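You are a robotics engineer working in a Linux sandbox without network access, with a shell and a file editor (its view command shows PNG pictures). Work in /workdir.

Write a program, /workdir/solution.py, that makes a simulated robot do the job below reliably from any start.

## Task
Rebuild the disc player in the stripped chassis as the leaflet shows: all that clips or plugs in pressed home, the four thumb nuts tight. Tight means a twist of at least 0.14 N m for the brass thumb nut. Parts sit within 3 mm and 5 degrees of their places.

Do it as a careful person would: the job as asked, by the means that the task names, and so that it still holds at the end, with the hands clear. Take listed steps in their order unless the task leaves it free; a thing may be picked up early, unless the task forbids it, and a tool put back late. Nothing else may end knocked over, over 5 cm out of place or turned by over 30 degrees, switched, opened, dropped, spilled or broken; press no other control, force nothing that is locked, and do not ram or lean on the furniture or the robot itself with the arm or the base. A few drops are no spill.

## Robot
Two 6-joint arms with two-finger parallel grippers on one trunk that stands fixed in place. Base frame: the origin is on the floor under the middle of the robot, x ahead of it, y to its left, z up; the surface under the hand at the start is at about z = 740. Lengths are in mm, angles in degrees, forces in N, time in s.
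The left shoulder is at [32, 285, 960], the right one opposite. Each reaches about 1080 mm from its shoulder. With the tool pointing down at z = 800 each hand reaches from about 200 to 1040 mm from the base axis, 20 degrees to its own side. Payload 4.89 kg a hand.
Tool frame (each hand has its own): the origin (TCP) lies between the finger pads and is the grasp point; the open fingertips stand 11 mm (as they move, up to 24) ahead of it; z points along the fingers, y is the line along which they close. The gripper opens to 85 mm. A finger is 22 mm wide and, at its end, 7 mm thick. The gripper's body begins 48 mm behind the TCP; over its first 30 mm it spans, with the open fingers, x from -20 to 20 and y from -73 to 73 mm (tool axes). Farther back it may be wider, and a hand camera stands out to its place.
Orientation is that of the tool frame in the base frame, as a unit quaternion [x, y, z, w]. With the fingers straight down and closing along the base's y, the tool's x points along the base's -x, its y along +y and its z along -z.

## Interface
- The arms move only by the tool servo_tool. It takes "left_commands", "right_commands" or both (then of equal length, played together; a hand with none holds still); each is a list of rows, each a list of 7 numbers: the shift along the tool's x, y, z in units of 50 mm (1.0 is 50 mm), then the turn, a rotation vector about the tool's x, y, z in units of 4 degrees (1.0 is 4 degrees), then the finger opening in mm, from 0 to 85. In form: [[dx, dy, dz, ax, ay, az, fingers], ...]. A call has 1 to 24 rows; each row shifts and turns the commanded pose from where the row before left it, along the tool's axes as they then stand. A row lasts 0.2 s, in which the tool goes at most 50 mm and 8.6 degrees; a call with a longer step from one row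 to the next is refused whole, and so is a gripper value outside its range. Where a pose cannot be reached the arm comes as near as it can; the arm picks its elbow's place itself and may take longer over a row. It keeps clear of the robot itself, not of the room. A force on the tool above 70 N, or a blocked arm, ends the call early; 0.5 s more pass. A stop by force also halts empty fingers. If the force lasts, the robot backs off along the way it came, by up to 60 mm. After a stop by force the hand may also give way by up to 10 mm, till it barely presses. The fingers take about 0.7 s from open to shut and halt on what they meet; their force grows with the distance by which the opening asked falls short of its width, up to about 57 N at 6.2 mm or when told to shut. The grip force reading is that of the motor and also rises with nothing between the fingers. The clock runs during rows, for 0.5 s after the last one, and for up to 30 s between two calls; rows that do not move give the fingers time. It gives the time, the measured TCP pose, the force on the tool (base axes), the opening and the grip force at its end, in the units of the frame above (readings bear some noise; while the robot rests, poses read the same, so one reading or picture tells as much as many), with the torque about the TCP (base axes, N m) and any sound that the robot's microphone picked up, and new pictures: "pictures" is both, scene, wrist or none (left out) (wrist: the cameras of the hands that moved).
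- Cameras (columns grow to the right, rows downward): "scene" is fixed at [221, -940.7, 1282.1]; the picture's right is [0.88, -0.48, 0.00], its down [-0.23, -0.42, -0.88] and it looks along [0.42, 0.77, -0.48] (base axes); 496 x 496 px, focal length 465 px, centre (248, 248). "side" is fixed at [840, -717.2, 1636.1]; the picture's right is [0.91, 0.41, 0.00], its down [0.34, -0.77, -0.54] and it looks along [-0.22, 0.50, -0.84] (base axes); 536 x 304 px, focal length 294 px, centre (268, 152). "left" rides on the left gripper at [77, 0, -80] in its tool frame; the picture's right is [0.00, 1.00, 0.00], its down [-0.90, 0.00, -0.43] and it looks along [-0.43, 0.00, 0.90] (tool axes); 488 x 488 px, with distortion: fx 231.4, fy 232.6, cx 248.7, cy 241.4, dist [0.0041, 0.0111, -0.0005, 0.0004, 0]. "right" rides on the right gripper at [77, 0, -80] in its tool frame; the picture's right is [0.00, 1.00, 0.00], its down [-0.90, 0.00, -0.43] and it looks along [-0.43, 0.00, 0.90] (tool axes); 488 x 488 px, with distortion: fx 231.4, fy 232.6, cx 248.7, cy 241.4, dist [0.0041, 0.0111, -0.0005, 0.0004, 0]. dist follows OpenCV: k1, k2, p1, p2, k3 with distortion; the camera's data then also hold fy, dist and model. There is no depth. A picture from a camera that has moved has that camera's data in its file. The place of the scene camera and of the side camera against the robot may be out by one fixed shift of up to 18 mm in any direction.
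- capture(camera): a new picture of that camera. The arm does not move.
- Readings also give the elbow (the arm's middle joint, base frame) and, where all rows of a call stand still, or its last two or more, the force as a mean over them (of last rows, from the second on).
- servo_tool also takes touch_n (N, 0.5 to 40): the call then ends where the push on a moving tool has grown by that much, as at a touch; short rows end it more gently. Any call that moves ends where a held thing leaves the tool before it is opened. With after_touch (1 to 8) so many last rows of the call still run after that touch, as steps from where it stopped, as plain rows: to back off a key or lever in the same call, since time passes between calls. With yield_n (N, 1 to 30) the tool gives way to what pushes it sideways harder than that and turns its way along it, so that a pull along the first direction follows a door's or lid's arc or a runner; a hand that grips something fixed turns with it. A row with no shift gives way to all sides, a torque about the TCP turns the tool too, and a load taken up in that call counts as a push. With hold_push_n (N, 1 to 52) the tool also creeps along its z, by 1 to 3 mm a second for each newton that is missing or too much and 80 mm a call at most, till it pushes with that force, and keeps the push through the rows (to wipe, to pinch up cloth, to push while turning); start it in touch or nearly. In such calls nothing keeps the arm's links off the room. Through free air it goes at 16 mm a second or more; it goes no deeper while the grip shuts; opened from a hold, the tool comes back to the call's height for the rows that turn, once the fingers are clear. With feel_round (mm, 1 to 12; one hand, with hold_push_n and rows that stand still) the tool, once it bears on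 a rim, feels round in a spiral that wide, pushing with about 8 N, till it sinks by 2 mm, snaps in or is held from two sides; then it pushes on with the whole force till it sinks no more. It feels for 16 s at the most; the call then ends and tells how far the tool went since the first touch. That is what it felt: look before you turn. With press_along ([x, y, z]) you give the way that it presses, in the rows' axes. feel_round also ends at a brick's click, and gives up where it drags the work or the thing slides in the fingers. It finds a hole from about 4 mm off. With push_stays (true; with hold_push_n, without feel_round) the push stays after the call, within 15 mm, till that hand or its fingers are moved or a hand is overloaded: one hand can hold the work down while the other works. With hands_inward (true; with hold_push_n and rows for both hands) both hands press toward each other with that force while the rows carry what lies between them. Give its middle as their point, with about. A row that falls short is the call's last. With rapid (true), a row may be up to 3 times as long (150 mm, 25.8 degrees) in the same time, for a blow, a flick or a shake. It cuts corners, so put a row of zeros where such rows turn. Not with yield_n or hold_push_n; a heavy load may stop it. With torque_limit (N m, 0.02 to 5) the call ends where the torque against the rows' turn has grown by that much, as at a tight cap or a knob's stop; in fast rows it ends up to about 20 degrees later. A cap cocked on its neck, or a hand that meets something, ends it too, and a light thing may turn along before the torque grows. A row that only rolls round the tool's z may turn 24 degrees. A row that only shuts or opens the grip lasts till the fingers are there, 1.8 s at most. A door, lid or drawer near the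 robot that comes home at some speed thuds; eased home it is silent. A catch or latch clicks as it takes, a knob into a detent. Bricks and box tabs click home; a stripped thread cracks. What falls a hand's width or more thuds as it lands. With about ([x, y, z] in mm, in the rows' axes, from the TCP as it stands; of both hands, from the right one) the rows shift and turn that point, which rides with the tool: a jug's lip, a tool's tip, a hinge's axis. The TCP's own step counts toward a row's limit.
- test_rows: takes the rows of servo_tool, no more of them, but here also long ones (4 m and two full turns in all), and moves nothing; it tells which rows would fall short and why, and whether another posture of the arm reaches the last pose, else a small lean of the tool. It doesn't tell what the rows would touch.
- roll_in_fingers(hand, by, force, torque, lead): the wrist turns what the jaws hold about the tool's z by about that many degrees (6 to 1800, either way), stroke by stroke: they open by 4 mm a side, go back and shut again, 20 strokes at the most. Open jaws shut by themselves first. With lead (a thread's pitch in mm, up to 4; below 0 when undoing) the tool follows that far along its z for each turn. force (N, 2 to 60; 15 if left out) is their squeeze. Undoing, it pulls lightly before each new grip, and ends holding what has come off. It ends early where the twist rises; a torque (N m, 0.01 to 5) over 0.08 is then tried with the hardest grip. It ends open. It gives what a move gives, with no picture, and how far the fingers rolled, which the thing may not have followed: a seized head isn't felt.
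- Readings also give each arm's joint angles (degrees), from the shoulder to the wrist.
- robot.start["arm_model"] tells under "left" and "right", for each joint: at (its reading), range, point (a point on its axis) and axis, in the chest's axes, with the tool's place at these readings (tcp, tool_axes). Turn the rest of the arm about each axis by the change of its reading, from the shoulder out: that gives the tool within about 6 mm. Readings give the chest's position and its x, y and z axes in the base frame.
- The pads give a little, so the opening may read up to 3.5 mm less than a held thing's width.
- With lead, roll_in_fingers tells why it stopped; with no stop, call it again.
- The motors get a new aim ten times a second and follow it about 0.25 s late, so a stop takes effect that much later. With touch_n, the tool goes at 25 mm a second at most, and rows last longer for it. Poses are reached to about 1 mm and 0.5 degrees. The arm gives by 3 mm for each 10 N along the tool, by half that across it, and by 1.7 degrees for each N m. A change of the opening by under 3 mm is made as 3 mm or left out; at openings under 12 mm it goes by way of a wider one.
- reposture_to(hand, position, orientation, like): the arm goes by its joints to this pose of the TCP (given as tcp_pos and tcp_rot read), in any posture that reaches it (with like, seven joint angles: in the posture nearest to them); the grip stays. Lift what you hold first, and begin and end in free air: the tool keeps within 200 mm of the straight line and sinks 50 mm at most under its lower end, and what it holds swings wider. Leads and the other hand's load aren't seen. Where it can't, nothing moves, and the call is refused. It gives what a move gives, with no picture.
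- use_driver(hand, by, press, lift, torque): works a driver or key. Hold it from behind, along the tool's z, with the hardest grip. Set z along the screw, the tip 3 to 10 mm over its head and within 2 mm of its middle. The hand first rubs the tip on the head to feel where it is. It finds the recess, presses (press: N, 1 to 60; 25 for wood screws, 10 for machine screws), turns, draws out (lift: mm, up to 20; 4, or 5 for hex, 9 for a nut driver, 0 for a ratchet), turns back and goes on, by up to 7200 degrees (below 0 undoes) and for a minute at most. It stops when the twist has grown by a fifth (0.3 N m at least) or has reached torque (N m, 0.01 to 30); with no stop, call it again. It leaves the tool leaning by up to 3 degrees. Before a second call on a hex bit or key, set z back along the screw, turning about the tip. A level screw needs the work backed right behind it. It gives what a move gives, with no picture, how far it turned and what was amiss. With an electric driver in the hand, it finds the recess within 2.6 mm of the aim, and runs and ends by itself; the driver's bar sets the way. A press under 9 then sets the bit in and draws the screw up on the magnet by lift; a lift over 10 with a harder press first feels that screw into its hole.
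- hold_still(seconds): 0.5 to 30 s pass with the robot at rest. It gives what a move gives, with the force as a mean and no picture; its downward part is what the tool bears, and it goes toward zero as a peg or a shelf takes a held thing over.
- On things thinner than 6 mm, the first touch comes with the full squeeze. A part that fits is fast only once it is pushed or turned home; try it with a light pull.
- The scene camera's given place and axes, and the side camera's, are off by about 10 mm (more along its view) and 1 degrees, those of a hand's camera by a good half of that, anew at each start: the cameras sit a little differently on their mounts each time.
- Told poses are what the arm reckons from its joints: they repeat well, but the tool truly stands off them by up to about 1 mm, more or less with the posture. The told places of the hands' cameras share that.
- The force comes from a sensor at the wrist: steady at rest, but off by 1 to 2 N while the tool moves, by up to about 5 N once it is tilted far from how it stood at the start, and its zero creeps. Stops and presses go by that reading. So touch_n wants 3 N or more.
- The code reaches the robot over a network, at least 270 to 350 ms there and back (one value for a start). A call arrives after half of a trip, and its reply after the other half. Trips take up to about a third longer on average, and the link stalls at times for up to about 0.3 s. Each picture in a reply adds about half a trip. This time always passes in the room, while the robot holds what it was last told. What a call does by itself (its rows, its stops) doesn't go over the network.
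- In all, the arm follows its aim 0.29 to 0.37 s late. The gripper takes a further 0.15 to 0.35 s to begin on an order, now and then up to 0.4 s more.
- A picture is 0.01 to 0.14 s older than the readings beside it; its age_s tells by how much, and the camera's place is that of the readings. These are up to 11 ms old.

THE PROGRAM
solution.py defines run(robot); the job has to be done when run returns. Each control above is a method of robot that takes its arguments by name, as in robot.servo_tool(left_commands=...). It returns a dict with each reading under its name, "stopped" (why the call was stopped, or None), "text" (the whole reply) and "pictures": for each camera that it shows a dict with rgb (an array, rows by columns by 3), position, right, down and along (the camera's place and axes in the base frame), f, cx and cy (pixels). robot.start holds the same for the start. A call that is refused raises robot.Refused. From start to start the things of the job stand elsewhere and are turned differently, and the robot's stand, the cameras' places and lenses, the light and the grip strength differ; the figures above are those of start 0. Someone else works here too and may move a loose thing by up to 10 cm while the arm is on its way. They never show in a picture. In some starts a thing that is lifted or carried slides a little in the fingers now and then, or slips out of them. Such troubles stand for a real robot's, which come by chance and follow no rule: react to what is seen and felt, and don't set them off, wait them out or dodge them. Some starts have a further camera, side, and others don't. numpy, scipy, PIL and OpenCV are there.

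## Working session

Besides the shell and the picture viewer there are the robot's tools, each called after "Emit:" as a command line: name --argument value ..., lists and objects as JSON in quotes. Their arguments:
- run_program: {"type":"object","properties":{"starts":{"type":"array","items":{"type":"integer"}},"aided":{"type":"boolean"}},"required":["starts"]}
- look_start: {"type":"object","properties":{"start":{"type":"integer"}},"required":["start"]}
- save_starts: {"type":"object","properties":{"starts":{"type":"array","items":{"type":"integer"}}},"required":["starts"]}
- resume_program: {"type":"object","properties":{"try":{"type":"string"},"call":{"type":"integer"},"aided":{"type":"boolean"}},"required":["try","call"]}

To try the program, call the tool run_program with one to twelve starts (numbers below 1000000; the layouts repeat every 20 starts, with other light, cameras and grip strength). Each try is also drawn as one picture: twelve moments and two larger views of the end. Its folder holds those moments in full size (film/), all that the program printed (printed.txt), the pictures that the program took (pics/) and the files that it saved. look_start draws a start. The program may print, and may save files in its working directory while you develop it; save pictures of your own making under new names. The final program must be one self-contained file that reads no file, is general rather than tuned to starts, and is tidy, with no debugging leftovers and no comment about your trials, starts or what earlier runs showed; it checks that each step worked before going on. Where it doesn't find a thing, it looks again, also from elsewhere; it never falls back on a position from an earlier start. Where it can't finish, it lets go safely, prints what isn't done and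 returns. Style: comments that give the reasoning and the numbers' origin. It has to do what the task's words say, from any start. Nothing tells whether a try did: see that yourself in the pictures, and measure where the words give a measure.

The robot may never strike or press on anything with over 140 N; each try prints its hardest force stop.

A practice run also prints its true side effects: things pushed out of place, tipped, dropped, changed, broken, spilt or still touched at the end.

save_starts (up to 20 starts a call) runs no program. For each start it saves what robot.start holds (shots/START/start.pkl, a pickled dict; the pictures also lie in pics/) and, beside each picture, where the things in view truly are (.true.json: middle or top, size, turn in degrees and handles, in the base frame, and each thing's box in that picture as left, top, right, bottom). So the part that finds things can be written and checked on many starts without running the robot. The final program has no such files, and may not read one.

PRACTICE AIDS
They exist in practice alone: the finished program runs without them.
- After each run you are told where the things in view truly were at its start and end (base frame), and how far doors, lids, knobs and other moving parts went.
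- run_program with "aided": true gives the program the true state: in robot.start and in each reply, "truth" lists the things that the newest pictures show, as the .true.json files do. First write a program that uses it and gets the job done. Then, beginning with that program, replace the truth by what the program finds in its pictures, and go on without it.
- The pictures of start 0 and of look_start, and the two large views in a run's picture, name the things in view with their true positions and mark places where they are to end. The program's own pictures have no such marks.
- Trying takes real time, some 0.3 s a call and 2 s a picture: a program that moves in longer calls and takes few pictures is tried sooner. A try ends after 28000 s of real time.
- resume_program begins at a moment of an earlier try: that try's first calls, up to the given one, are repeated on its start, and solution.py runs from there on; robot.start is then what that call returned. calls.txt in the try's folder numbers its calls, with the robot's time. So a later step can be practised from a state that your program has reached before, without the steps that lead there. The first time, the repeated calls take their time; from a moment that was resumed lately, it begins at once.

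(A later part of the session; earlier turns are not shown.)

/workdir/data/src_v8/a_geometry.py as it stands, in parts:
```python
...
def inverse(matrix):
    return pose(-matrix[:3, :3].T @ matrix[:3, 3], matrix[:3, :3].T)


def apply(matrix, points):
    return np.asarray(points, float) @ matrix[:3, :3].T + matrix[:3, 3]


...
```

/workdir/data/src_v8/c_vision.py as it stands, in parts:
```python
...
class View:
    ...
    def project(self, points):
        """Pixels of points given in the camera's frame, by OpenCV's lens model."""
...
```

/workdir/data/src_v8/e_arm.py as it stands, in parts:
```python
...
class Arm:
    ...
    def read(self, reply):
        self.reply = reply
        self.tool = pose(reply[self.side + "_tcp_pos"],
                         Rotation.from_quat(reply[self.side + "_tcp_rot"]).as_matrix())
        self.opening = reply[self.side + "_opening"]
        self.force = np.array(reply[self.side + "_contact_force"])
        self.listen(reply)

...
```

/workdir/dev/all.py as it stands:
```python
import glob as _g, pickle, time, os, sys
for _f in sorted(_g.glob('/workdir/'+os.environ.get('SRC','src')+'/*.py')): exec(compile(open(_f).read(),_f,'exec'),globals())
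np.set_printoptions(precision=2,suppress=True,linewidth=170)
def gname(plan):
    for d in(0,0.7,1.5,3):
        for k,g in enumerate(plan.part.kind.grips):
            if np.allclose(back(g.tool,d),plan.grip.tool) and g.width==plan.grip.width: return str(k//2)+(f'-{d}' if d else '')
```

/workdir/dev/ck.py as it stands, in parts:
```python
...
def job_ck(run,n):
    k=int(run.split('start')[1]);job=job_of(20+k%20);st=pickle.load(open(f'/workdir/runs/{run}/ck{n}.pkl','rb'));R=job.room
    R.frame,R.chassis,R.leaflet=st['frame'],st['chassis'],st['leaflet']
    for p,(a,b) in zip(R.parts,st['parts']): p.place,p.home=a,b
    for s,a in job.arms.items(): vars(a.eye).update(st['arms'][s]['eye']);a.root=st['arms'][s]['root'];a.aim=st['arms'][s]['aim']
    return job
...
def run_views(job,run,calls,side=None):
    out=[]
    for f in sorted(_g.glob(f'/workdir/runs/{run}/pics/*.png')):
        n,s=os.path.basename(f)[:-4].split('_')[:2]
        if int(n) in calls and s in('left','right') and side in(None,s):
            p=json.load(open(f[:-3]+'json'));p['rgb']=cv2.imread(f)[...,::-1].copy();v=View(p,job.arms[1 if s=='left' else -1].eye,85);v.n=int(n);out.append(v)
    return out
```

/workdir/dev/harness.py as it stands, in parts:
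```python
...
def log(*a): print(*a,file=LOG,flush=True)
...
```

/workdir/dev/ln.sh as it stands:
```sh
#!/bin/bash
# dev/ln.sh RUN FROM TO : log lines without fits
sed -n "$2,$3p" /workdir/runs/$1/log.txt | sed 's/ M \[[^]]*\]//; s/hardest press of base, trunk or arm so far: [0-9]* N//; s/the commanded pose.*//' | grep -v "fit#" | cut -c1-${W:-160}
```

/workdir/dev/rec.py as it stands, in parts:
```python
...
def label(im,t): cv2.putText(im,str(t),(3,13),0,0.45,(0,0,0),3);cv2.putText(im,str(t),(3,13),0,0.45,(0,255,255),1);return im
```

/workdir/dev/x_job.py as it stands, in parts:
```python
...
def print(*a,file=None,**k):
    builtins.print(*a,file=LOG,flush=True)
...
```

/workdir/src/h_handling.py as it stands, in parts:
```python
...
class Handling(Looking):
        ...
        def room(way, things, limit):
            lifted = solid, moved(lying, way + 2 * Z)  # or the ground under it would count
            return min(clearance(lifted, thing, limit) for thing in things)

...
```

```bash
cd /workdir && dev/ln.sh 039_start129 218 277 | head -50; echo ......; dev/ln.sh 039_start129 504 571 | head -50
```

```text
DROP fuse [-24.7,138.7,107.0]
  183 t535 l 3r j67  @ [-24.5,138.7,106.8] F [0.7,0.4,-0.1] o 66.9 0.0 
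  184 t537 l 1r j0  @ [-24.5,138.7,106.8] F [0.8,0.3,0.2] o 0.0 38.5 
fuse: dropped on purpose
  186 t541 l 7r j0 {'touch_n': 20} @ [-24.4,139.1,136.8] F [0.6,0.2,0.3] o 0.0 38.1 
  187 t543 l 3r j85  @ [-38.0,96.6,101.4] F [0.6,0.2,0.3] o 85.1 0.0 
   look_round ['[-7.1,143.9,26.6] z[-0.0,-0.0,1.0]']
PLAN fuse 4.9 left open 40 grip 1 -> seat from [-7.1,143.9,26.6] z[-0.0,-0.0,1.0]
   seen True [-7.3,143.7,27.3] z[-0.0,0.0,1.0] truth-belief [0.9,0.1,0.4]
  194 t563 l 3r j40  @ [-12.4,143.6,75.4] F [0.7,0.6,0.2] o 39.9 0.1 
  195 t565 l 5r j40 {'touch_n': 6} @ [-12.3,143.5,50.0] F [0.6,0.5,0.3] o 39.9 0.0 
  197 t568 l 3r j0  @ [-12.2,143.8,53.6] F [0.6,0.5,1.3] o 0.0 43.6 r3 the held thing left the tool; 
fuse: it slipped out of the fingers
  198 t570 l 6r j0 {'touch_n': 20} @ [-11.8,143.2,83.4] F [0.6,0.4,0.0] o 0.0 43.6 
  199 t576 l 24r j85  @ [-20.5,101.5,101.7] F [0.6,0.9,-0.2] o 85.1 0.0 
   look_round ['[-7.1,162.3,26.3] z[-0.0,0.0,1.0]']
PLAN fuse 4.3 left open 8.8 grip 4 -> mat from [-7.1,162.3,26.3] z[-0.0,0.0,1.0]
   seen True [-7.6,162.5,27.3] z[0.0,0.0,1.0] truth-belief [1.2,-0.7,0.5]
  206 t596 l 3r j9  @ [-7.8,162.0,74.2] F [0.4,0.4,-0.4] o 8.4 0.1 
  207 t597 l 5r j9 {'touch_n': 6} @ [-7.6,161.9,73.2] F [0.6,0.7,0.9] o 8.4 0.1 r2 TOUCH
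fuse: the fingers met something
  208 t599 l 6r j9 {'touch_n': 20} @ [-7.9,162.0,102.9] F [0.5,0.5,-0.1] o 8.4 0.1 
  209 t603 l 13r j85  @ [-20.9,120.5,101.7] F [0.9,0.7,0.5] o 84.7 0.1 
   look_round ['[-7.2,162.0,26.5] z[0.0,0.0,1.0]']
   DRAG None
PLAN fuse None
   look_again []
   DRAG None
PLAN fuse None
   look_again []
PLAN fuse 4.0 left open 44 grip 1-0.7 -> mat from [-5.5,160.9,24.0] z[0.2,0.3,0.9]
fuse: it is not where it was
  233 t712 l 7r j85 {'touch_n': 20} @ [-52.1,199.9,82.1] F [0.3,1.3,-0.4] o 84.7 0.0 
   look_round ['[-7.3,161.8,26.3] z[-0.0,0.0,1.0]']
   DRAG None
PLAN fuse None
STEP FAILED fuse Traceback (most recent call last):
......
DROP damper [214.0,460.4,105.8]
  395 t1126 l 3r j45  @ [213.9,460.3,106.0] F [0.6,0.4,0.7] o 44.5 0.2 heard: thud
  396 t1128 l 1r j0  @ [213.9,460.3,106.0] F [0.5,0.2,0.7] o 0.0 41.3 
damper: dropped on purpose
  398 t1132 l 7r j0 {'touch_n': 20} @ [210.3,455.0,134.7] F [0.5,0.4,-0.1] o 0.0 40.9 
  399 t1135 l 7r j85  @ [219.9,418.1,115.7] F [0.8,0.8,1.1] o 85.1 0.0 
   look_round [False]
   DRAG [-15.0,-26.0,0.0]
PLAN damper 186.8 left open 0 grip None -> drag from [141.3,50.7,6.3] z[0.6,0.8,0.0]
   seen True [140.4,51.0,7.6] z[0.6,0.8,-0.0] truth-belief [1.1,-0.4,-0.8]
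  405 t1169 l 2r j0  @ [138.0,53.3,52.7] F [0.8,0.6,0.5] o 0.0 44.0 
  406 t1172 l 8r j0 {'touch_n': 3} @ [138.0,53.4,38.2] F [0.7,0.1,0.8] o 0.0 43.6 
  407 t1176 l 15r j0 {'hold_push_n': 4} @ [124.9,26.2,33.7] F [1.0,0.6,1.3] o 0.0 43.1 
  409 t1180 l 4r j85  @ [135.0,-8.8,116.5] F [0.6,-0.1,0.7] o 85.1 0.0 
   look_round ['[131.8,41.3,4.1] z[-0.0,-0.0,1.0]']
PLAN damper 1.0 left open 28 grip 0 -> seat from [131.8,41.3,4.1] z[-0.0,-0.0,1.0]
   seen True [131.5,42.1,5.7] z[0.0,0.0,1.0] truth-belief [1.0,-0.4,0.1]
  415 t1196 l 3r j28  @ [131.7,42.8,52.4] F [0.7,0.3,0.8] o 28.1 0.0 
  416 t1198 l 5r j28 {'touch_n': 6} @ [131.2,42.0,27.4] F [0.6,0.1,0.6] o 28.1 0.0 
  417 t1200 l 3r j0  @ [131.2,42.0,27.6] F [0.4,0.3,1.2] o 11.8 53.6 
  418 t1202 l 4r j0 {'touch_n': 25} @ [131.3,41.9,46.5] F [0.7,0.0,0.8] o 11.8 54.6 
  420 t1208 l 6r j0 {'touch_n': 12} @ [-45.9,65.0,84.5] F [0.4,0.0,1.2] o 11.8 53.7 
  421 t1210 l 3r j0 {'touch_n': 6} @ [-46.0,64.9,73.5] F [0.8,0.2,1.1] o 11.8 53.6 
     off seat hover [0.2,-0.4,32.3] [-0.0,0.2,0.0]
  422 t1212 l 19r j0 {'touch_n': 5} @ [-46.3,65.0,72.4] F [0.6,0.1,0.9] o 11.8 53.9 r3 TOUCH
  423 t1214 l 4r j0 {'hold_push_n': 10} @ [-46.2,65.1,68.1] F [-0.3,0.6,1.3] o 14.1 54.5 
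  424 t1215 l 4r j0 {'hold_push_n': 10} @ [-46.5,65.0,61.8] F [-1.6,1.3,11.6] o 14.8 54.5 
  425 t1217 l 13r j0 {'touch_n': 5} @ [-46.5,65.0,61.4] F [0.5,-0.2,0.9] o 14.8 53.4 r3 TOUCH
  426 t1219 l 4r j0 {'hold_push_n': 10} @ [-46.4,65.2,50.0] F [-0.2,0.7,1.1] o 14.8 53.6 
  427 t1220 l 4r j0 {'hold_push_n': 10} @ [-46.7,65.4,43.0] F [-2.1,1.5,9.4] o 14.8 53.5 
     off seat sunk True [-0.5,0.1,1.8] [-0.1,0.1,0.0]
  428 t1222 l 4r j0 {'hold_push_n': 10} @ [-46.6,65.3,43.0] F [-1.8,1.3,9.5] o 14.8 53.9 
  429 t1224 l 2r j20  @ [-46.6,65.3,43.0] F [0.6,0.3,1.1] o 20.9 0.1 
   seated 0.3 truth-belief [0.4,-0.1,1.4]
CHECKPOINT 430 step 9 damper real 1822 cpu 324
PLAN damper None
  431 t1230 l 10r j85  @ [-149.1,227.8,72.3] F [0.8,0.2,0.8] o 85.1 0.1 
   look_round [False]
   look_round [False]
   look_round [False]
   look_round [False]
   look_round [False]
   look_again [('damper', False)]
PLAN damper None
   look_round [False]
   look_round [False]
   look_round [False]
   look_round [False]
   look_round [False]
   look_again [('damper', False)]
```

```bash
cd /workdir && cat dev/slips.py; python3 dev/slips.py '0[23]*' 2>&1 | cut -c1-200 | tail -60
```

```text
import glob,re,sys
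for f in sorted(glob.glob(f'/workdir/runs/{sys.argv[1]}/log.txt')):
    L=open(f).read().split('\n')
    for i,l in enumerate(L):
        if 'left the tool' in l:
            p=next(x for x in L[i::-1] if x.startswith('PLAN'));n=next((x for x in L[i:] if 'seen True' in x),'')
            t0=next(x for x in L[i::-1] if "3r j0  @" in x).split()[1]
            print(f.split('/')[3][-8:].replace('start',''),re.sub(r'[\d.]+ (left|right) open \S+ grip','',p[5:].split(' from')[0]),'dt',int(l.split()[1][1:])-int(t0[1:]),'at',l.split('@ ')[1].split()[0],'->',n[13:].split(' truth')[0])
_40 thumb nut  0 -> seat dt 4 at [-29.8,-301.2,118.4] -> [-154.5,-421.0,-1.8] z[0.0,0.0,1.0]
_45 thumb nut  0 -> seat dt 2 at [29.8,-433.9,52.9] -> [39.6,-344.8,7.0] z[-0.0,0.0,1.0]
_46 fuse  2-1.5 -> mat dt 9 at [113.7,255.7,39.9] -> [87.8,257.9,2.7] z[-0.0,0.0,1.0]
_52 thumb nut  0 -> seat dt 3 at [-152.8,-421.4,108.9] -> [-151.1,-422.1,-1.6] z[-0.0,-0.0,1.0]
_52 front panel  0 -> seat dt 3 at [139.5,9.5,137.1] -> [96.3,37.7,49.1] z[-0.2,-0.0,1.0]
_52 front panel  0 -> seat dt 3 at [145.7,39.6,137.4] -> 
_53 drive  5 -> seat dt 4 at [-20.5,258.6,121.4] -> [-31.0,285.2,15.1] z[0.0,0.0,1.0]
_53 thumb nut  0 -> seat dt 2 at [-163.9,-440.4,40.9] -> [-168.3,-454.8,1.7] z[-0.3,-1.0,0.0]
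_60 display  2 -> mat dt 7 at [8.8,-386.6,96.2] -> [7.2,-390.4,4.6] z[0.5,0.9,0.0]
_61 thumb nut  0 -> seat dt 5 at [76.8,-200.6,109.7] -> [83.8,-239.5,6.5] z[0.0,0.0,1.0]
_62 tuner  0 -> seat dt 5 at [28.3,-182.6,134.7] -> [65.3,-214.3,5.8] z[0.3,-1.0,0.0]
_70 fuse  0 -> seat dt 7 at [-6.2,156.3,107.8] -> 
_78 thumb nut  0 -> seat dt 6 at [18.2,-233.4,112.2] -> [16.6,-275.7,6.4] z[0.0,0.0,1.0]
_68 mains board  1 -> seat dt 4 at [92.0,262.6,114.3] -> [105.1,289.5,13.2] z[-0.0,-0.0,1.0]
_68 fuse  2 -> seat dt 6 at [41.0,173.9,109.0] -> [61.1,228.0,3.0] z[-0.0,-0.0,1.0]
_68 thumb nut  0 -> seat dt 2 at [63.4,-401.8,53.2] -> [62.8,-402.0,6.3] z[0.0,-0.0,1.0]
_68 thumb nut  0 -> seat dt 2 at [62.4,-401.6,49.4] -> [62.3,-402.2,6.3] z[0.0,-0.0,1.0]
_71 display  1 -> seat dt 6 at [165.4,-334.9,178.1] -> [213.1,-367.9,3.7] z[-0.3,1.0,0.0]
_76 tuner  2 -> mat dt 3 at [80.4,-278.8,44.1] -> [81.7,-286.9,5.8] z[-0.0,1.0,-0.0]
_76 tuner  0 -> seat dt 2 at [82.3,-312.3,74.6] -> [88.9,-312.4,18.1] z[0.0,0.0,1.0]
_85 tuner  0 -> seat dt 5 at [28.8,-180.1,134.3] -> [61.8,-207.8,8.6] z[0.0,-0.0,1.0]
_98 decoder board  1 -> seat dt 4 at [-67.8,-243.6,117.4] -> [-73.2,-256.9,13.7] z[-0.0,-0.0,1.0]
105 tuner  0 -> seat dt 4 at [65.0,-262.3,133.0] -> [83.5,-295.7,7.6] z[0.0,1.0,-0.1]
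105 clamp bridge  8 -> seat dt 7 at [7.2,7.7,111.9] -> [2.5,-23.6,41.0] z[-0.0,-0.0,1.0]
107 display  1 -> seat dt 5 at [10.5,-347.0,152.3] -> [-6.7,-408.0,5.6] z[0.5,0.9,-0.0]
110 decoder board  6 -> seat dt 0 at [-27.8,-257.6,117.4] -> [-46.8,-265.8,13.9] z[0.0,0.0,1.0]
110 thumb nut  0 -> seat dt 2 at [-132.5,-431.7,41.3] -> [-123.7,-431.4,0.3] z[-0.4,-0.1,0.9]
110 display  2 -> mat dt 7 at [-72.0,-280.4,108.5] -> [-39.5,-283.8,4.8] z[-0.3,1.0,-0.0]
111 thumb nut  0 -> seat dt 4 at [23.4,-385.3,109.5] -> [110.3,-258.3,6.3] z[-0.0,-0.0,1.0]
111 display  1 -> seat dt 8 at [51.0,-203.6,174.6] -> [220.0,-234.1,3.6] z[0.3,0.9,-0.0]
114 mains board  1 -> seat dt 13 at [12.0,138.5,113.9] -> [25.0,137.6,43.4] z[0.0,-0.5,0.9]
115 front panel  0 -> seat dt 2 at [157.5,39.9,74.5] -> [157.0,39.9,23.1] z[-0.0,0.0,1.0]
118 thumb nut  3 -> mat dt 4 at [34.0,-466.7,101.7] -> [43.4,-435.0,9.7] z[0.0,1.0,0.0]
125 decoder board  6 -> seat dt 2 at [-30.3,-262.1,56.2] -> [-36.2,-261.8,13.6] z[0.0,-0.0,1.0]
126 display  None -> drag dt 59 at [-174.2,302.1,275.7] -> [-40.9,-219.3,4.8] z[-0.4,-0.9,0.0]
129 fuse  1 -> seat dt 0 at [-12.2,143.8,53.6] -> [-7.6,162.5,27.3] z[0.0,0.0,1.0]
133 thumb nut  0 -> seat dt 2 at [-163.5,-440.5,41.3] -> [34.3,-362.9,6.4] z[-0.0,-0.0,1.0]
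135 tuner  0 -> seat dt 2 at [82.0,-312.7,73.7] -> [89.9,-312.6,18.1] z[0.0,0.0,1.0]
135 drive  5 -> seat dt 4 at [-25.5,275.8,121.5] -> [-29.7,285.6,15.7] z[0.0,0.0,1.0]
135 thumb nut  0 -> seat dt 3 at [-39.5,-420.0,51.4] -> [41.8,-378.2,6.5] z[0.0,0.0,1.0]
135 thumb nut  0 -> seat dt 5 at [-25.6,-266.4,120.8] -> [-86.4,-358.1,6.6] z[0.0,0.0,1.0]
137 thumb nut  2 -> mat dt 219 at [85.5,-194.3,61.6] -> [-48.6,36.6,43.2] z[-0.1,-0.1,-1.0]
137 thumb nut  4-1.5 -> mat dt 3 at [-56.7,32.1,157.9] -> [35.8,34.7,44.3] z[0.0,0.0,-1.0]
137 thumb nut  4 -> mat dt 7 at [96.9,-142.4,109.1] -> [85.4,-219.7,6.5] z[0.0,0.0,1.0]
```

```bash
cd /workdir && W=130 dev/ln.sh 039_start136 168 201 | head -24; echo ......; W=130 dev/ln.sh 039_start136 226 438 | grep -E "PLAN|seen|tuner:|look_" | head -40; echo .....;  W=130 dev/ln.sh 039_start131 323 348 | grep -E "PLAN|seen|cooler:|look_|DRAG"
```

```text
DROP fuse [-32.5,138.5,107.0]
  113 t341 l 3r j68  @ [-32.2,138.5,107.2] F [0.8,-0.1,0.3] o 67.5 0.0 
  114 t343 l 1r j0  @ [-32.2,138.5,107.2] F [0.7,0.0,-0.2] o 0.0 42.4 
fuse: dropped on purpose
  116 t347 l 6r j0 {'touch_n': 20} @ [-32.0,138.5,136.8] F [0.1,0.2,-0.7] o 0.0 42.1 
  117 t349 l 3r j85  @ [-39.1,112.9,92.9] F [0.3,-0.5,-0.2] o 85.1 0.1 
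   look_round ['[-26.1,140.5,31.0] z[-0.0,0.1,1.0]']
PLAN fuse 6.4 left open 37.0 grip 2 -> seat from [-26.1,140.5,31.0] z[-0.0,0.1,1.0]
   seen True [-26.1,140.4,31.5] z[-0.0,0.0,1.0] truth-belief [-1.8,-0.6,3.2]
  123 t364 l 4r j37  @ [-17.9,143.1,80.2] F [0.0,0.1,0.2] o 36.8 0.0 
  124 t367 l 6r j37 {'touch_n': 6} @ [-17.2,142.6,54.7] F [0.3,0.4,0.4] o 36.8 0.1 
  125 t369 l 3r j0  @ [-17.3,145.2,55.7] F [-1.2,7.2,3.0] o 8.0 56.3 
  126 t371 l 1r j37  @ [-17.6,143.4,55.0] F [0.3,-5.3,-1.5] o 36.0 0.1 
fuse: the fingers did not close on it
  127 t373 l 6r j37 {'touch_n': 20} @ [-17.8,142.9,84.4] F [0.1,0.1,-0.2] o 36.8 0.1 
  128 t375 l 4r j85  @ [-33.2,115.1,92.9] F [-0.1,-0.2,-0.1] o 85.1 0.0 
   look_round [False]
PLAN fuse None
   look_again []
   DRAG None
PLAN fuse None
   look_round [False]
   look_round ['[52.6,-79.7,16.4] z[0.1,-0.1,1.0]']
   look_again []
......
tuner: dropped on purpose
   look_round ['[82.6,-328.6,9.1] z[-0.1,-1.0,-0.0]']
PLAN tuner 4.1 right open 56.0 grip 1 -> holder from [82.6,-328.6,9.1] z[-0.1,-1.0,-0.0]
   seen True [82.3,-326.3,7.3] z[-0.1,-1.0,-0.0] truth-belief [0.1,-2.8,2.4]
PLAN tuner 3.5 right open 23.6 grip 0 -> seat from [81.0,-312.0,18.0] z[0.0,-0.0,1.0]
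tuner: it is not where it was
   look_round ['[81.1,-287.8,6.4] z[0.0,1.0,0.0]']
PLAN tuner 7.2 right open 63 grip 3 -> mat from [81.1,-287.8,6.4] z[0.0,1.0,0.0]
   seen True [80.8,-287.5,5.9] z[0.0,1.0,0.0] truth-belief [0.6,-0.7,0.8]
PLAN tuner 3.1 right open 63 grip 4 -> holder from [-55.0,-270.0,5.8] z[1.0,0.0,0.0]
   seen True [-55.9,-270.7,5.7] z[1.0,0.0,0.0] truth-belief [1.3,-0.6,1.0]
PLAN tuner 5.5 right open 23.6 grip 0 -> seat from [81.0,-312.0,18.0] z[0.0,0.0,1.0]
tuner: it is not where it was
   look_round ['[81.7,-331.6,10.5] z[-0.0,-0.9,0.5]']
PLAN tuner 2.5 right open 63 grip 1 -> holder from [81.7,-331.6,10.5] z[-0.0,-0.9,0.5]
   seen True [81.8,-331.8,10.6] z[0.0,-0.9,0.5] truth-belief [0.6,-0.4,0.0]
PLAN tuner 7.5 right open 23.6 grip 0 -> seat from [81.0,-312.0,18.0] z[0.0,-0.0,1.0]
tuner: it is not where it was
   look_round [False]
PLAN tuner None
   look_again []
PLAN tuner 9.8 right open 54 grip 2 -> mat from [77.1,-330.8,19.5] z[0.2,-0.1,-1.0]
tuner: it is not where it was
   look_round ['[82.9,-326.5,17.6] z[-0.1,0.3,-1.0]']
PLAN tuner 9.9 right open 54 grip 2 -> mat from [82.9,-326.5,17.6] z[-0.1,0.3,-1.0]
   seen False [84.0,-326.7,18.2] z[0.1,0.5,-0.9] truth-belief [-5.6,4.5,2.5]
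PLAN tuner 9.0 right open 54 grip 2 -> mat from [84.0,-326.7,18.2] z[0.1,0.5,-0.9]
   seen False [85.5,-325.4,22.6] z[0.2,0.6,-0.8] truth-belief [-7.0,3.3,-1.9]
PLAN tuner 9.0 right open 54 grip 2 -> mat from [85.5,-325.4,22.6] z[0.2,0.6,-0.8]
   seen True [85.2,-325.8,25.6] z[0.2,0.6,-0.8] truth-belief [-6.8,3.7,-4.9]
tuner: the fingers did not close on it
   look_round ['[79.7,-328.7,8.9] z[-0.2,-1.0,-0.0]']
PLAN tuner 9.6 right open 54 grip 2 -> mat from [79.7,-328.7,8.9] z[-0.2,-1.0,-0.0]
   seen True [79.7,-329.1,7.3] z[-0.2,-1.0,-0.0] truth-belief [-0.3,-0.1,2.4]
.....
cooler: dropped on purpose
   look_round [False]
PLAN cooler None
   look_again []
   DRAG None
PLAN cooler None
   look_round ['[232.0,162.8,17.5] z[0.8,0.0,-0.6]']
   look_again []
   DRAG [-15.0,26.0,0.0]
PLAN cooler 10.0 left open 0 grip None -> drag from [232.0,162.8,17.5] z[0.8,0.0,-0.6]
   seen True [229.4,161.7,16.7] z[0.8,-0.0,-0.6] truth-belief [-229.5,-420.9,1.8]
   look_round ['[234.4,159.5,-8.0] z[0.3,-0.0,-0.9]']
   DRAG None
PLAN cooler None
```

```bash
cd /workdir && cat dev/rec.py | head -40; for n in 130 131 135 136 132 137; do grep -n -B1 -A8 "STEP FAILED" runs/039_start$n/log.txt | grep -E "STEP FAILED" | cut -c1-40; done; ls runs/039_start130/pics | tail -8; tail -12 runs/039_start130/calls.txt | cut -c1-100
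```

```text
exec(open('/workdir/dev/all.py').read())
def recording(n):
    D=pickle.load(open(f'/workdir/data/s{n}.pkl','rb'));E={};V={'left':[],'right':[]}
    for tag,h,p,g,T in D['log']:
        if h not in E: E[h]=Eye(inverse(T)@told_place(p))
        v=View(p,E[h],g);v.tag=tag;v.T=T;V[h].append(v)
    f=f'/workdir/data/cal{n}.pkl'
    if os.path.exists(f):
        c=pickle.load(open(f,'rb'));D['frame']=c['frame']
        for h in E: E[h].mount=c[h];find_cast(E[h],V[h],D['frame'])
    return D,E,V
def overlay(v,items,k=1.,gain=1.4,crop=None,size=None):
    """items: (solid, world pose[, things])"""
    P=[]
    for it in items:
        e=v.edges(it[0],it[1],it[2] if len(it)>2 else (),2) if it[1] is not None else Edges(v,it[0],inverse(v.eye.on_tool),[],2,1)
        if len(e): P.append(e.pixels)
    P=np.vstack(P) if P else np.zeros((0,2))
    lo,hi=np.array([0,0]),np.array([488,488])
    if crop and len(P): lo=np.maximum(P.min(0)-crop,0).astype(int);hi=np.minimum(P.max(0)+crop,487).astype(int)
    if size: k=size/(hi-lo).max()
    im=cv2.resize(np.ascontiguousarray(v.rgb[lo[1]:hi[1],lo[0]:hi[0],::-1]),None,fx=k,fy=k,interpolation=cv2.INTER_CUBIC);im=(255*(im/255.)**(1/gain)).astype(np.uint8)
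    for p in (P-lo+.5)*k-.5: cv2.circle(im,tuple(np.rint(p*8).astype(int).tolist()),5,(255,0,255),-1,cv2.LINE_AA,3)
    return np.ascontiguousarray(im[::-1,::-1])
def pack(ims,out='/workdir/view/a.png',W=1800):
    x=y=h=0;pos=[]
    for im in ims:
        if x+im.shape[1]>W: x=0;y+=h+4;h=0
        pos.append((x,y));x+=im.shape[1]+4;h=max(h,im.shape[0])
    o=np.zeros((y+h,max(x+im.shape[1] for im,(x,y) in zip(ims,pos)),3),np.uint8)
    for im,(x,y) in zip(ims,pos): o[y:y+im.shape[0],x:x+im.shape[1]]=im
    cv2.imwrite(out,o)
def label(im,t): cv2.putText(im,str(t),(3,13),0,0.45,(0,0,0),3);cv2.putText(im,str(t),(3,13),0,0.45,(0,255,255),1);return im
629:STEP FAILED damper Traceback (most r
348:STEP FAILED cooler Traceback (most r
954:STEP FAILED front panel Traceback (m
1067:STEP FAILED display Traceback (most
1140:STEP FAILED front panel Traceback (
201:STEP FAILED fuse Traceback (most rec
438:STEP FAILED tuner Traceback (most re
1059:STEP FAILED display Traceback (most
837:STEP FAILED front panel Traceback (m
986:STEP FAILED thumb nut Traceback (mos
1279:STEP FAILED display Traceback (most
1433:STEP FAILED front panel Traceback (
561_scene.json
561_scene.png
563_scene.json
563_scene.png
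564_left.json
564_left.png
565_right.json
565_right.png
499 1424.9 s servo_tool
500 1429.7 s servo_tool
501 1431.4 s servo_tool
502 1433.3 s servo_tool
503 1435.1 s servo_tool
504 1440.7 s capture
505 1441.2 s capture
506 1441.6 s capture
507 1447.1 s servo_tool
508 1447.4 s capture
509 1447.9 s capture
510 1448.3 s capture
```

```bash
cd /workdir && W=150 dev/ln.sh 039_start136 226 270 | head -32;  W=130 dev/ln.sh 039_start130 511 530 | head -10; cat dev/t_re.py dev/ck.py
```

```text
DROP tuner [83.1,-294.0,100.6]
  182 t631 r 3r j85  @ [83.1,-294.0,100.6] F [0.2,1.0,-0.7] o 85.1 0.1 
  183 t634 r 1r j0  @ [83.1,-294.1,100.6] F [-0.1,1.0,-0.2] o 0.0 45.2 
tuner: dropped on purpose
  185 t638 r 7r j0 {'touch_n': 20} @ [83.4,-274.4,122.8] F [-0.4,0.9,-0.4] o 0.0 45.2 
  186 t643 r 19r j85  @ [70.2,-327.1,107.4] F [-0.3,-0.1,0.1] o 85.1 0.1 
   look_round ['[82.6,-328.6,9.1] z[-0.1,-1.0,-0.0]']
PLAN tuner 4.1 right open 56.0 grip 1 -> holder from [82.6,-328.6,9.1] z[-0.1,-1.0,-0.0]
   seen True [82.3,-326.3,7.3] z[-0.1,-1.0,-0.0] truth-belief [0.1,-2.8,2.4]
  192 t664 r 3r j56  @ [80.3,-359.7,43.1] F [0.1,0.0,0.5] o 56.0 0.0 
  193 t666 r 5r j56 {'touch_n': 6} @ [81.8,-341.6,25.7] F [0.0,-0.4,0.2] o 56.0 0.0 
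  194 t668 r 3r j0  @ [81.8,-341.9,25.7] F [-0.1,-0.6,0.3] o 50.9 56.4 
  195 t670 r 5r j0 {'touch_n': 25} @ [81.5,-341.9,45.2] F [0.4,-0.4,-0.4] o 50.9 56.3 
  197 t681 r 24r j0 {'touch_n': 12} @ [80.7,-293.3,63.4] F [-0.2,1.5,0.3] o 50.9 56.1 
  198 t682 r 3r j0 {'touch_n': 12} @ [80.8,-293.4,53.8] F [-0.1,1.3,0.1] o 50.9 56.1 
  199 t684 r 3r j0 {'touch_n': 6} @ [80.9,-295.0,41.4] F [0.0,1.6,0.0] o 50.9 56.5 
     off seat hover [-0.7,0.1,9.4] [0.4,0.0,0.4]
  204 t691 r 7r j0 {'touch_n': 5} @ [81.2,-296.1,38.4] F [0.2,1.3,1.5] o 50.9 56.1 r5 TOUCH
  205 t693 r 4r j0 {'hold_push_n': 10} @ [81.2,-295.9,38.2] F [-2.6,0.1,9.5] o 50.9 56.3 
  206 t703 r 4r j0 {'hold_push_n': 10, 'feel_round': 3} @ [81.3,-290.8,32.0] F [0.1,1.7,1.5] o 50.9 56.0 the right tool went since the first touch: [-
     off seat sunk True [0.2,4.9,-1.5] [0.0,0.3,-0.1]
  207 t705 r 2r j56  @ [81.3,-290.8,32.0] F [0.2,1.4,0.6] o 55.7 0.0 
PLAN tuner 3.5 right open 23.6 grip 0 -> seat from [81.0,-312.0,18.0] z[0.0,-0.0,1.0]
  209 t712 r 19r j85  @ [148.5,-312.3,110.0] F [-0.4,-0.1,-0.5] o 85.1 0.1 
tuner: it is not where it was
  211 t716 r 6r j85 {'touch_n': 20} @ [88.6,-312.3,115.3] F [0.2,0.2,-0.7] o 85.1 0.0 
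   look_round ['[81.1,-287.8,6.4] z[0.0,1.0,0.0]']
PLAN tuner 7.2 right open 63 grip 3 -> mat from [81.1,-287.8,6.4] z[0.0,1.0,0.0]
DROP damper [105.9,17.6,107.1]
  353 t912 l 3r j48  @ [105.9,17.8,107.0] F [0.0,1.0,-1.5] o 48.0 0.1 
  354 t914 l 1r j0  @ [105.9,17.8,107.0] F [0.2,1.0,-1.6] o 0.0 38.0 
damper: dropped on purpose
  356 t918 l 6r j0 {'touch_n': 20} @ [105.5,18.0,137.4] F [0.1,0.3,-1.3] o 0.0 37.8 
  357 t920 l 5r j85  @ [126.5,-15.6,129.8] F [0.3,0.7,-0.9] o 84.8 0.2 
   look_round [False]
PLAN damper 4.3 left open 28 grip 1 -> seat from [-123.1,208.3,-2.9] z[-0.0,0.0,1.0]
   seen True [-123.2,208.2,-2.2] z[0.0,-0.0,1.0] truth-belief [0.4,0.1,0.2]
  362 t945 l 3r j28  @ [-128.2,208.9,44.3] F [0.1,1.0,-0.7] o 28.0 0.1 
exec(open('/workdir/dev/ck.py').read())
def show(job,p): return p.place is not None and (apply(inverse(job.room.frame)@p.place,p.kind.solid.centre).round(1),(inverse(job.room.frame)@p.place)[:3,2].round(2),(inverse(job.room.frame)@p.place)[:3,0].round(2))
_s=search
def search(*a):
    r=_s(*a)
    if r: print('   scores',[round(s,2) for s,_ in r])
    return r
def again(run,ck,k,calls,area,fallen=True,hint=False):
    job=job_ck(run,ck);p=job.room.parts[k];p.place=None;V=run_views(job,run,calls);t=time.time()
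    if len(area)==2 and np.isscalar(area[0]): x,y=area;area=((x-130,y-130),(x+130,y+130))
    job.find([p],V,area,fallen,[job.seat(STEPS[k])] if hint else ());print(run,len(V),p.kind.name,show(job,p),f'{time.time()-t:.0f}s')
import sys;A=sys.argv[1:];sys.argv=sys.argv[:1]
exec(open('/workdir/dev/t_plan.py').read())
def job_ck(run,n):
    k=int(run.split('start')[1]);job=job_of(20+k%20);st=pickle.load(open(f'/workdir/runs/{run}/ck{n}.pkl','rb'));R=job.room
    R.frame,R.chassis,R.leaflet=st['frame'],st['chassis'],st['leaflet']
    for p,(a,b) in zip(R.parts,st['parts']): p.place,p.home=a,b
    for s,a in job.arms.items(): vars(a.eye).update(st['arms'][s]['eye']);a.root=st['arms'][s]['root'];a.aim=st['arms'][s]['aim']
    return job
import json
def run_views(job,run,calls,side=None):
    out=[]
    for f in sorted(_g.glob(f'/workdir/runs/{run}/pics/*.png')):
        n,s=os.path.basename(f)[:-4].split('_')[:2]
        if int(n) in calls and s in('left','right') and side in(None,s):
            p=json.load(open(f[:-3]+'json'));p['rgb']=cv2.imread(f)[...,::-1].copy();v=View(p,job.arms[1 if s=='left' else -1].eye,85);v.n=int(n);out.append(v)
    return out
```

```bash
cd /workdir && python3 - <<'E'
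import glob,re
for f in sorted(glob.glob('runs/03[3-9]*/log.txt')):
    L=open(f).read().split('\n')
    for i,l in enumerate(L):
        if l.startswith('PLAN tuner') and '-> holder' in l:
            J=[j for j in range(i+1,len(L)) if L[j].startswith('PLAN')][:2]
            seg=L[i:J[0]];s=[x.strip()[14:].split(' [')[1] for x in seg if 'sunk' in x];e=[x.split('truth-belief')[-1] for x in seg if 'seen' in x]
            if s: print(f[-11:-8],l.split('grip')[1].split()[0],e,s,'feel' if any('feel_round' in x for x in seg) else '','FAIL' if any('not where' in x for x in L[J[0]:J[1]]) else '')
E
ls runs/039_start130/pics | awk -F_ '$1>=404 && $1<=420' | grep png | tr '\n' ' '; grep -n "CHECKPOINT" runs/039_start130/log.txt | sed -n 7,11p;  grep -n "CHECKPOINT" runs/039_start131/log.txt | sed -n 6,7p; cat dev/harness.py | head -60
```

```text
t60 1 [' [-0.0,0.3,0.8]'] ['-0.6,0.7,1.8]']  
t61 1 [' [0.7,-0.3,0.6]'] ['-2.8,0.3,0.4]'] feel 
t62 1 [' [-1.8,0.1,0.5]'] ['-0.2,0.1,-1.7]']  
t62 3 [' [0.0,-0.0,0.6]'] ['2.7,0.7,6.9]', '0.7,0.3,0.7]'] feel FAIL
t62 1 [' [-0.5,-1.0,0.5]'] ['-0.6,-0.1,0.5]']  
t63 1 [' [1.4,0.1,0.2]'] ['0.0,0.1,-1.0]']  
t64 1 [' [-0.2,-0.1,0.1]'] ['-0.3,-0.5,-1.4]']  
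t65 1 [' [0.3,-1.0,1.2]'] ['-0.2,0.5,0.6]']  
t66 1 [' [0.9,0.0,1.1]'] ['-0.8,1.1,1.3]'] feel 
t67 1 [' [0.3,-0.9,0.7]'] ['-0.2,-0.5,1.1]']  
t72 1 [' [-0.7,0.6,0.6]'] ['-0.3,0.1,0.7]']  
t78 1 [' [0.4,0.3,0.7]'] ['-1.9,-1.6,0.4]'] feel 
t68 1 [' [-0.7,0.5,-0.2]'] ['0.2,0.0,-1.1]']  
t74 1 [' [-0.2,-0.1,1.1]'] ['-1.8,0.6,1.3]'] feel 
t75 1 [' [0.2,0.6,0.2]'] ['-0.3,0.8,0.1]']  
t76 1 [' [-1.6,-0.1,-0.2]'] ['-1.4,5.1,-1.3]'] feel FAIL
t76 3-3 [' [3.0,-0.4,-0.3]'] ['-0.4,0.5,-1.3]']  FAIL
t76 3 [' [-1.7,-0.2,-0.2]'] ['-0.7,0.2,-0.2]']  
t77 1 [' [-1.3,-0.8,0.7]'] ['0.1,-0.2,-0.5]']  
t79 1 [' [0.0,0.1,1.2]'] ['-0.0,-0.0,1.4]']  
t84 1 [' [-2.3,0.8,0.6]'] ['-0.8,-0.2,-1.1]']  
t85 1 [' [0.4,-0.0,1.3]'] ['-0.2,0.2,0.4]']  
t85 1 [' [0.2,0.0,9.5]'] ['-0.2,-0.3,-0.9]']  
t85 3 [' [0.0,4.5,6.9]'] ['0.1,1.1,-2.0]']  FAIL
t87 1 [' [-0.5,-0.6,0.7]'] ['-0.2,-0.1,0.5]']  
t98 1 [' [0.7,-0.6,0.6]'] ['0.1,0.2,0.8]']  
102 1 [' [-0.5,0.4,-0.8]'] ['-0.7,-0.6,-1.3]']  
103 1 [' [0.3,0.2,-0.2]'] ['-0.2,0.1,-1.7]']  
104 1 [' [-1.4,-0.7,0.5]'] ['-0.0,0.4,-0.7]']  
105 1 [' [1.1,0.4,2.0]'] ['-1.5,2.0,1.3]'] feel 
105 1 [' [-0.2,1.0,2.1]'] ['-0.4,-0.2,1.5]']  
106 1 [' [0.1,-0.0,0.1]'] ['-0.7,-0.2,-0.0]']  
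107 1 [' [0.7,-0.6,0.6]'] ['-0.3,-0.3,0.7]']  
108 1 [' [-0.2,-0.4,0.8]'] ['-0.1,-0.1,-0.9]']  
110 1 [' [-0.4,-1.5,1.8]'] ['-0.7,-0.1,0.2]']  
112 1 [' [0.0,0.1,1.2]'] ['0.2,0.5,1.2]']  
114 1 [' [-0.2,-0.2,0.5]'] ['0.1,-0.1,0.7]']  
115 1 [' [0.8,0.1,0.8]'] ['0.3,0.1,0.5]']  
116 1 [' [-0.5,-0.5,-0.3]'] ['-0.2,0.6,0.9]']  
117 1 [' [-1.2,-0.8,0.2]'] ['-0.3,-0.9,-1.5]']  
118 1 [' [1.1,-0.1,0.9]'] ['-0.4,0.4,0.4]']  
119 1 [' [-0.2,-0.1,-0.2]'] ['0.0,-0.5,0.1]']  
120 1 [' [-0.4,-0.3,0.9]'] ['-0.9,-0.9,1.1]']  
121 1 [' [0.7,0.7,0.7]'] ['0.0,0.6,0.9]']  
122 1 [' [-1.7,0.1,0.9]'] ['0.0,0.1,-0.4]']  
123 1 [' [0.1,0.1,-0.7]'] ['-0.0,-0.8,-0.3]']  
124 1 [' [-1.3,-1.0,0.0]'] ['-0.0,0.4,-1.0]']  
125 1 [' [0.3,-0.3,1.1]'] ['-0.1,0.7,0.5]']  
126 1 [' [-0.1,0.3,-0.2]'] ['-0.4,0.6,0.5]']  
127 1 [' [-0.1,-0.3,0.7]'] ['-0.6,-0.5,0.5]']  
128 1 [' [-0.0,0.3,-0.2]'] ['-0.5,0.7,0.6]'] feel 
130 1 [' [-0.7,-0.6,0.3]'] ['-0.1,0.3,0.3]']  
130 1 [' [-0.3,-0.9,0.2]'] ['-0.1,-0.2,0.6]']  
131 1 [' [0.2,0.5,0.5]'] ['-0.3,0.7,0.5]']  
132 1 [' [-0.0,0.8,1.3]'] ['-0.2,0.7,0.3]']  
134 1 [' [0.3,0.5,0.4]'] ['0.1,0.8,0.9]']  
135 1 [' [0.3,-0.3,1.0]'] ['-0.5,0.4,1.5]']  
135 1 [' [0.9,0.2,1.0]'] ['-0.3,0.2,1.0]']  
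136 1 [' [0.1,-2.8,2.4]'] ['0.2,4.9,-1.5]'] feel FAIL
136 4 [' [1.3,-0.6,1.0]'] ['-4.6,4.8,6.2]', '0.7,-4.4,0.5]'] feel FAIL
136 1 [' [0.6,-0.4,0.0]'] ['-0.7,2.4,3.8]', '-0.4,-1.1,3.0]'] feel FAIL
137 4 [' [-0.4,-0.1,-0.6]'] ['2.7,2.9,5.2]', '1.0,7.0,0.5]'] feel FAIL
137 4 [' [-0.7,0.1,-0.6]'] ['5.2,-5.0,0.7]'] feel FAIL
137 1 [' [-0.8,0.6,-0.5]'] ['0.0,0.2,-1.2]']  
404_left.png 405_left.png 406_left.png 407_left.png 409_left.png 415_left.png 467:CHECKPOINT 322 step 6 damper real 1173 cpu 109
498:CHECKPOINT 343 step 7 damper real 1221 cpu 111
546:CHECKPOINT 375 step 8 damper real 1332 cpu 125
612:CHECKPOINT 415 step 9 damper real 1451 cpu 129
654:CHECKPOINT 506 end real 1865 cpu 248
310:CHECKPOINT 241 step 5 cooler real 1184 cpu 214
359:CHECKPOINT 314 step 6 damper real 1917 cpu 622
# development only: logs calls and fits, saves checkpoints
exec(open('/workdir/dev/all.py').read())
import re,traceback,copy
VERBOSE=[0];LOG=open('log.txt','w');T0=time.time();NAMES={id(v):k for k,v in list(globals().items()) if isinstance(v,Solid)}
def log(*a): print(*a,file=LOG,flush=True)
def r1(x,n=1): return str(np.round(np.asarray(x,float),n).tolist()).replace(' ','')
class Proxy:
    def __init__(s,robot,n=0): s.r=robot;s.n=n;s.start=robot.start;s.Refused=robot.Refused;s.job=None;s.truth={};s.last=[];s.jaw=0
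    def __getattr__(s,name):
        f=getattr(s.r,name)
        def g(**k):
            s.n+=1
            try: r=f(**k)
            except Exception as e: log(s.n,name,'REFUSED',e);raise
            s.last=r.get('truth') or s.last
            h=k.get('hand') or ('left' if 'left_commands' in k else 'right' if 'right_commands' in k else None)
            if h and (VERBOSE[0] or r['stopped'] or 'heard' in r['text'] or len(k)>2 or name!='servo_tool' or 'reach' in r['text'] or abs(k[h+'_commands'][-1][6]-s.jaw)>1):
                s.jaw=k[h+'_commands'][-1][6] if name=='servo_tool' else -9
                rows=k.get(h+'_commands');o={a:b for a,b in k.items() if a not in(h+'_commands','pictures','hand','press_along')}
                txt=' | '.join(l for l in r['text'].split('\n') if not re.match(r'(t|left[_ ][\w \']*|right[_ ][\w \']*|chest \w+|picture.*|truth|stops so far|hardest press[^:]*):',l) and l.strip())
                F=s.job.room.frame if s.job else np.eye(4)
                log(f"  {s.n} t{r['t']:.0f} {h[0]}",name if not rows else f'{len(rows)}r j{rows[-1][6]:.0f}',o or '','@',r1(apply(inverse(F),r[h+'_tcp_pos'])),'F',r1(r[h+'_contact_force']),'M',r1(r[h+'_moment'],2),'o',r[h+'_opening'],r[h+'_finger_force'],re.sub(r'stopped in row (\d+) \(\w+ hand\):',r'r\1',txt)[:500].replace('the force on the tool changed by as much as was asked; the commanded pose now lies on the row\'s line, as far along as the tool got','TOUCH'))
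            return r
        return g
_fit=fit;SHOW=[0];NPIC=[0]
def fit(solid,place,views,freedom,things=(),reach=12):
    p,w=_fit(solid,place,views,freedom,things,reach)
    if SHOW[0]:
        NPIC[0]+=1;c=pose(solid.centre)
        log(f'    fit#{NPIC[0]}',NAMES.get(id(solid)),len(views),'v d',r1(apply(p,solid.centre)-apply(place,solid.centre),2),r1(step_of(p@inverse(place))[3:]),f'w {w:.2f}')
        pickle.dump((NAMES.get(id(solid)),place,p,freedom,[(NAMES.get(id(a)),b) for a,b in things],[dict(vars(v),smooth=None,cache=None,eye=vars(v.eye).copy(),rgb=cv2.imencode('.png',v.rgb)[1]) for v in views]),open(f'fit{NPIC[0]}.pkl','wb'))
    return p,w
def quiet(f):
    def g(*a,**k):
        old=SHOW[0];SHOW[0]=0
        try: return f(*a,**k)
        finally: SHOW[0]=old
    return g
search=quiet(search);find_chassis=quiet(find_chassis);find_leaflet=quiet(find_leaflet)
def save(job,tag):
    n=job.robot.n
    st=dict(n=n,frame=job.room.frame,chassis=job.room.chassis,leaflet=job.room.leaflet,parts=[(p.place,p.home) for p in job.room.parts],active=job.active and job.active.sign,
      arms={s:dict(eye=vars(a.eye).copy(),aim=a.aim,jaw=a.jaw,root=a.root,limits=a.limits) for s,a in job.arms.items()},model=job.robot.start['arm_model'],extra={k:v for k,v in vars(job).items() if k not in('robot','room','arms','active')} and None)
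    pickle.dump(st,open(f'ck{n}.pkl','wb'));log('CHECKPOINT',n,tag,f'real {time.time()-T0:.0f} cpu {time.process_time():.0f}')
def load(cls,robot,path):
    st=pickle.load(open(path,'rb'));px=Proxy(robot,st['n']);px.start=dict(robot.start);px.start['arm_model']=st['model']
    fake=dict(position=[0,0,0],right=[1,0,0],down=[0,1,0],along=[0,0,1]);px.start['pictures']=dict(left=fake,right=fake)
    job=cls(px);px.job=job;job.room.frame=st['frame'];job.room.chassis=st.get('chassis',st['frame']);job.room.leaflet=st['leaflet'];job.active=job.arms.get(st['active'])
    for p,(a,b) in zip(job.room.parts,st['parts']): p.place,p.home=a,b
    for s,a in job.arms.items():
        d=st['arms'][s];vars(a.eye).update(d['eye']);a.aim=d['aim'] if apart(d['aim'],a.tool)[0]<3 else a.tool;a.jaw=d['jaw']
    return job
def parts(job):
    for p in job.room.parts: log('   ',p.kind.name,p.place is not None and (r1(apply(inverse(job.room.frame)@p.place,p.kind.solid.centre)),'tilt',round(angle(p.place[:3,2],Z))),p.home)
def traced(cls,name,check=False):
    f=getattr(cls,name)
    def g(self,*a,**k):
        if check: save(self,name+' '+' '.join(str(getattr(getattr(x,'kind',x),'name',x))[:40] for x in a[:1]))
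        else: log('>',name,*[getattr(getattr(x,'kind',x),'name','') for x in a])
        try: return f(self,*a,**k)
```

```bash
cd /workdir && cat > /tmp/v.py <<'E'
exec(open('/workdir/dev/ck.py').read())
exec(open('/workdir/dev/rec.py').read().split('\n',1)[1])
def crops(run,ck,point,nums,half=40,size=300,most=4):
    job=job_ck(run,ck);P=apply(job.room.frame,point);out=[]
    for v in run_views(job,run,nums):
        c=apply(inverse(v.camera),P)
        if c[2]<20: continue
        px=v.project(P[None])[0] if hasattr(v,'project') else None
        px=np.array(px).ravel()[:2];h=int(half*231/c[2])
        if (px>h).all() and (px<488-h).all():
            x,y=px.astype(int);im=v.rgb[y-h:y+h,x-h:x+h,::-1];im=(255*(im/255.)**(1/1.4)).astype(np.uint8)
            out.append((np.linalg.norm(c),label(np.ascontiguousarray(cv2.resize(im,(size,size),interpolation=cv2.INTER_CUBIC)[::-1,::-1]),f'{run[-3:]} {v.n}')))
    return [im for _,im in sorted(out,key=first)[:most]]
def last_pics(run,k=0):
    s=sorted(int(os.path.basename(f).split('_')[0]) for f in _g.glob(f'/workdir/runs/{run}/pics/*scene.png'));return s
E
cp /tmp/v.py dev/crops.py; grep -n "def project\|def pixels\|    def " src/c_vision.py | head -20; python3 - <<'E'
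exec(open('/workdir/dev/crops.py').read())
for r in (126,127,128,129,130,131,132,133,135,136,137): print(r,last_pics(f'039_start{r}'))
E
```

```text
10:    def __init__(self, picture, eye, opening):
23:    def camera(self):
27:    def tool(self):
30:    def hiders(self, things):
36:    def edges(self, solid, place, things, reach):
40:    def known_edges(self, solid, place):
47:    def project(self, points):
58:    def inside(self, pixels, border=6):
61:    def shows(self, points, hiders):
68:    def rays(self):
78:    def bare(self, things):
84:    def colours(self, pixels):
87:    def tones(self, points):
114:    def __init__(self, view, solid, place, hiders, reach, spacing):
141:    def __len__(self):
144:    def run_along(self, others):
154:    def nearest(self, expected, width):
126 [0, 858, 936, 938]
127 [0, 218, 584, 712, 714]
128 [0, 776, 778]
129 [0, 279, 572, 574]
130 [0, 561, 563]
131 [0, 358, 824, 826]
132 [0, 706, 708]
133 [0, 693, 695]
135 [0, 871, 980, 982]
136 [0, 209, 411, 929, 931]
137 [0, 757, 991, 1178, 1180]
```

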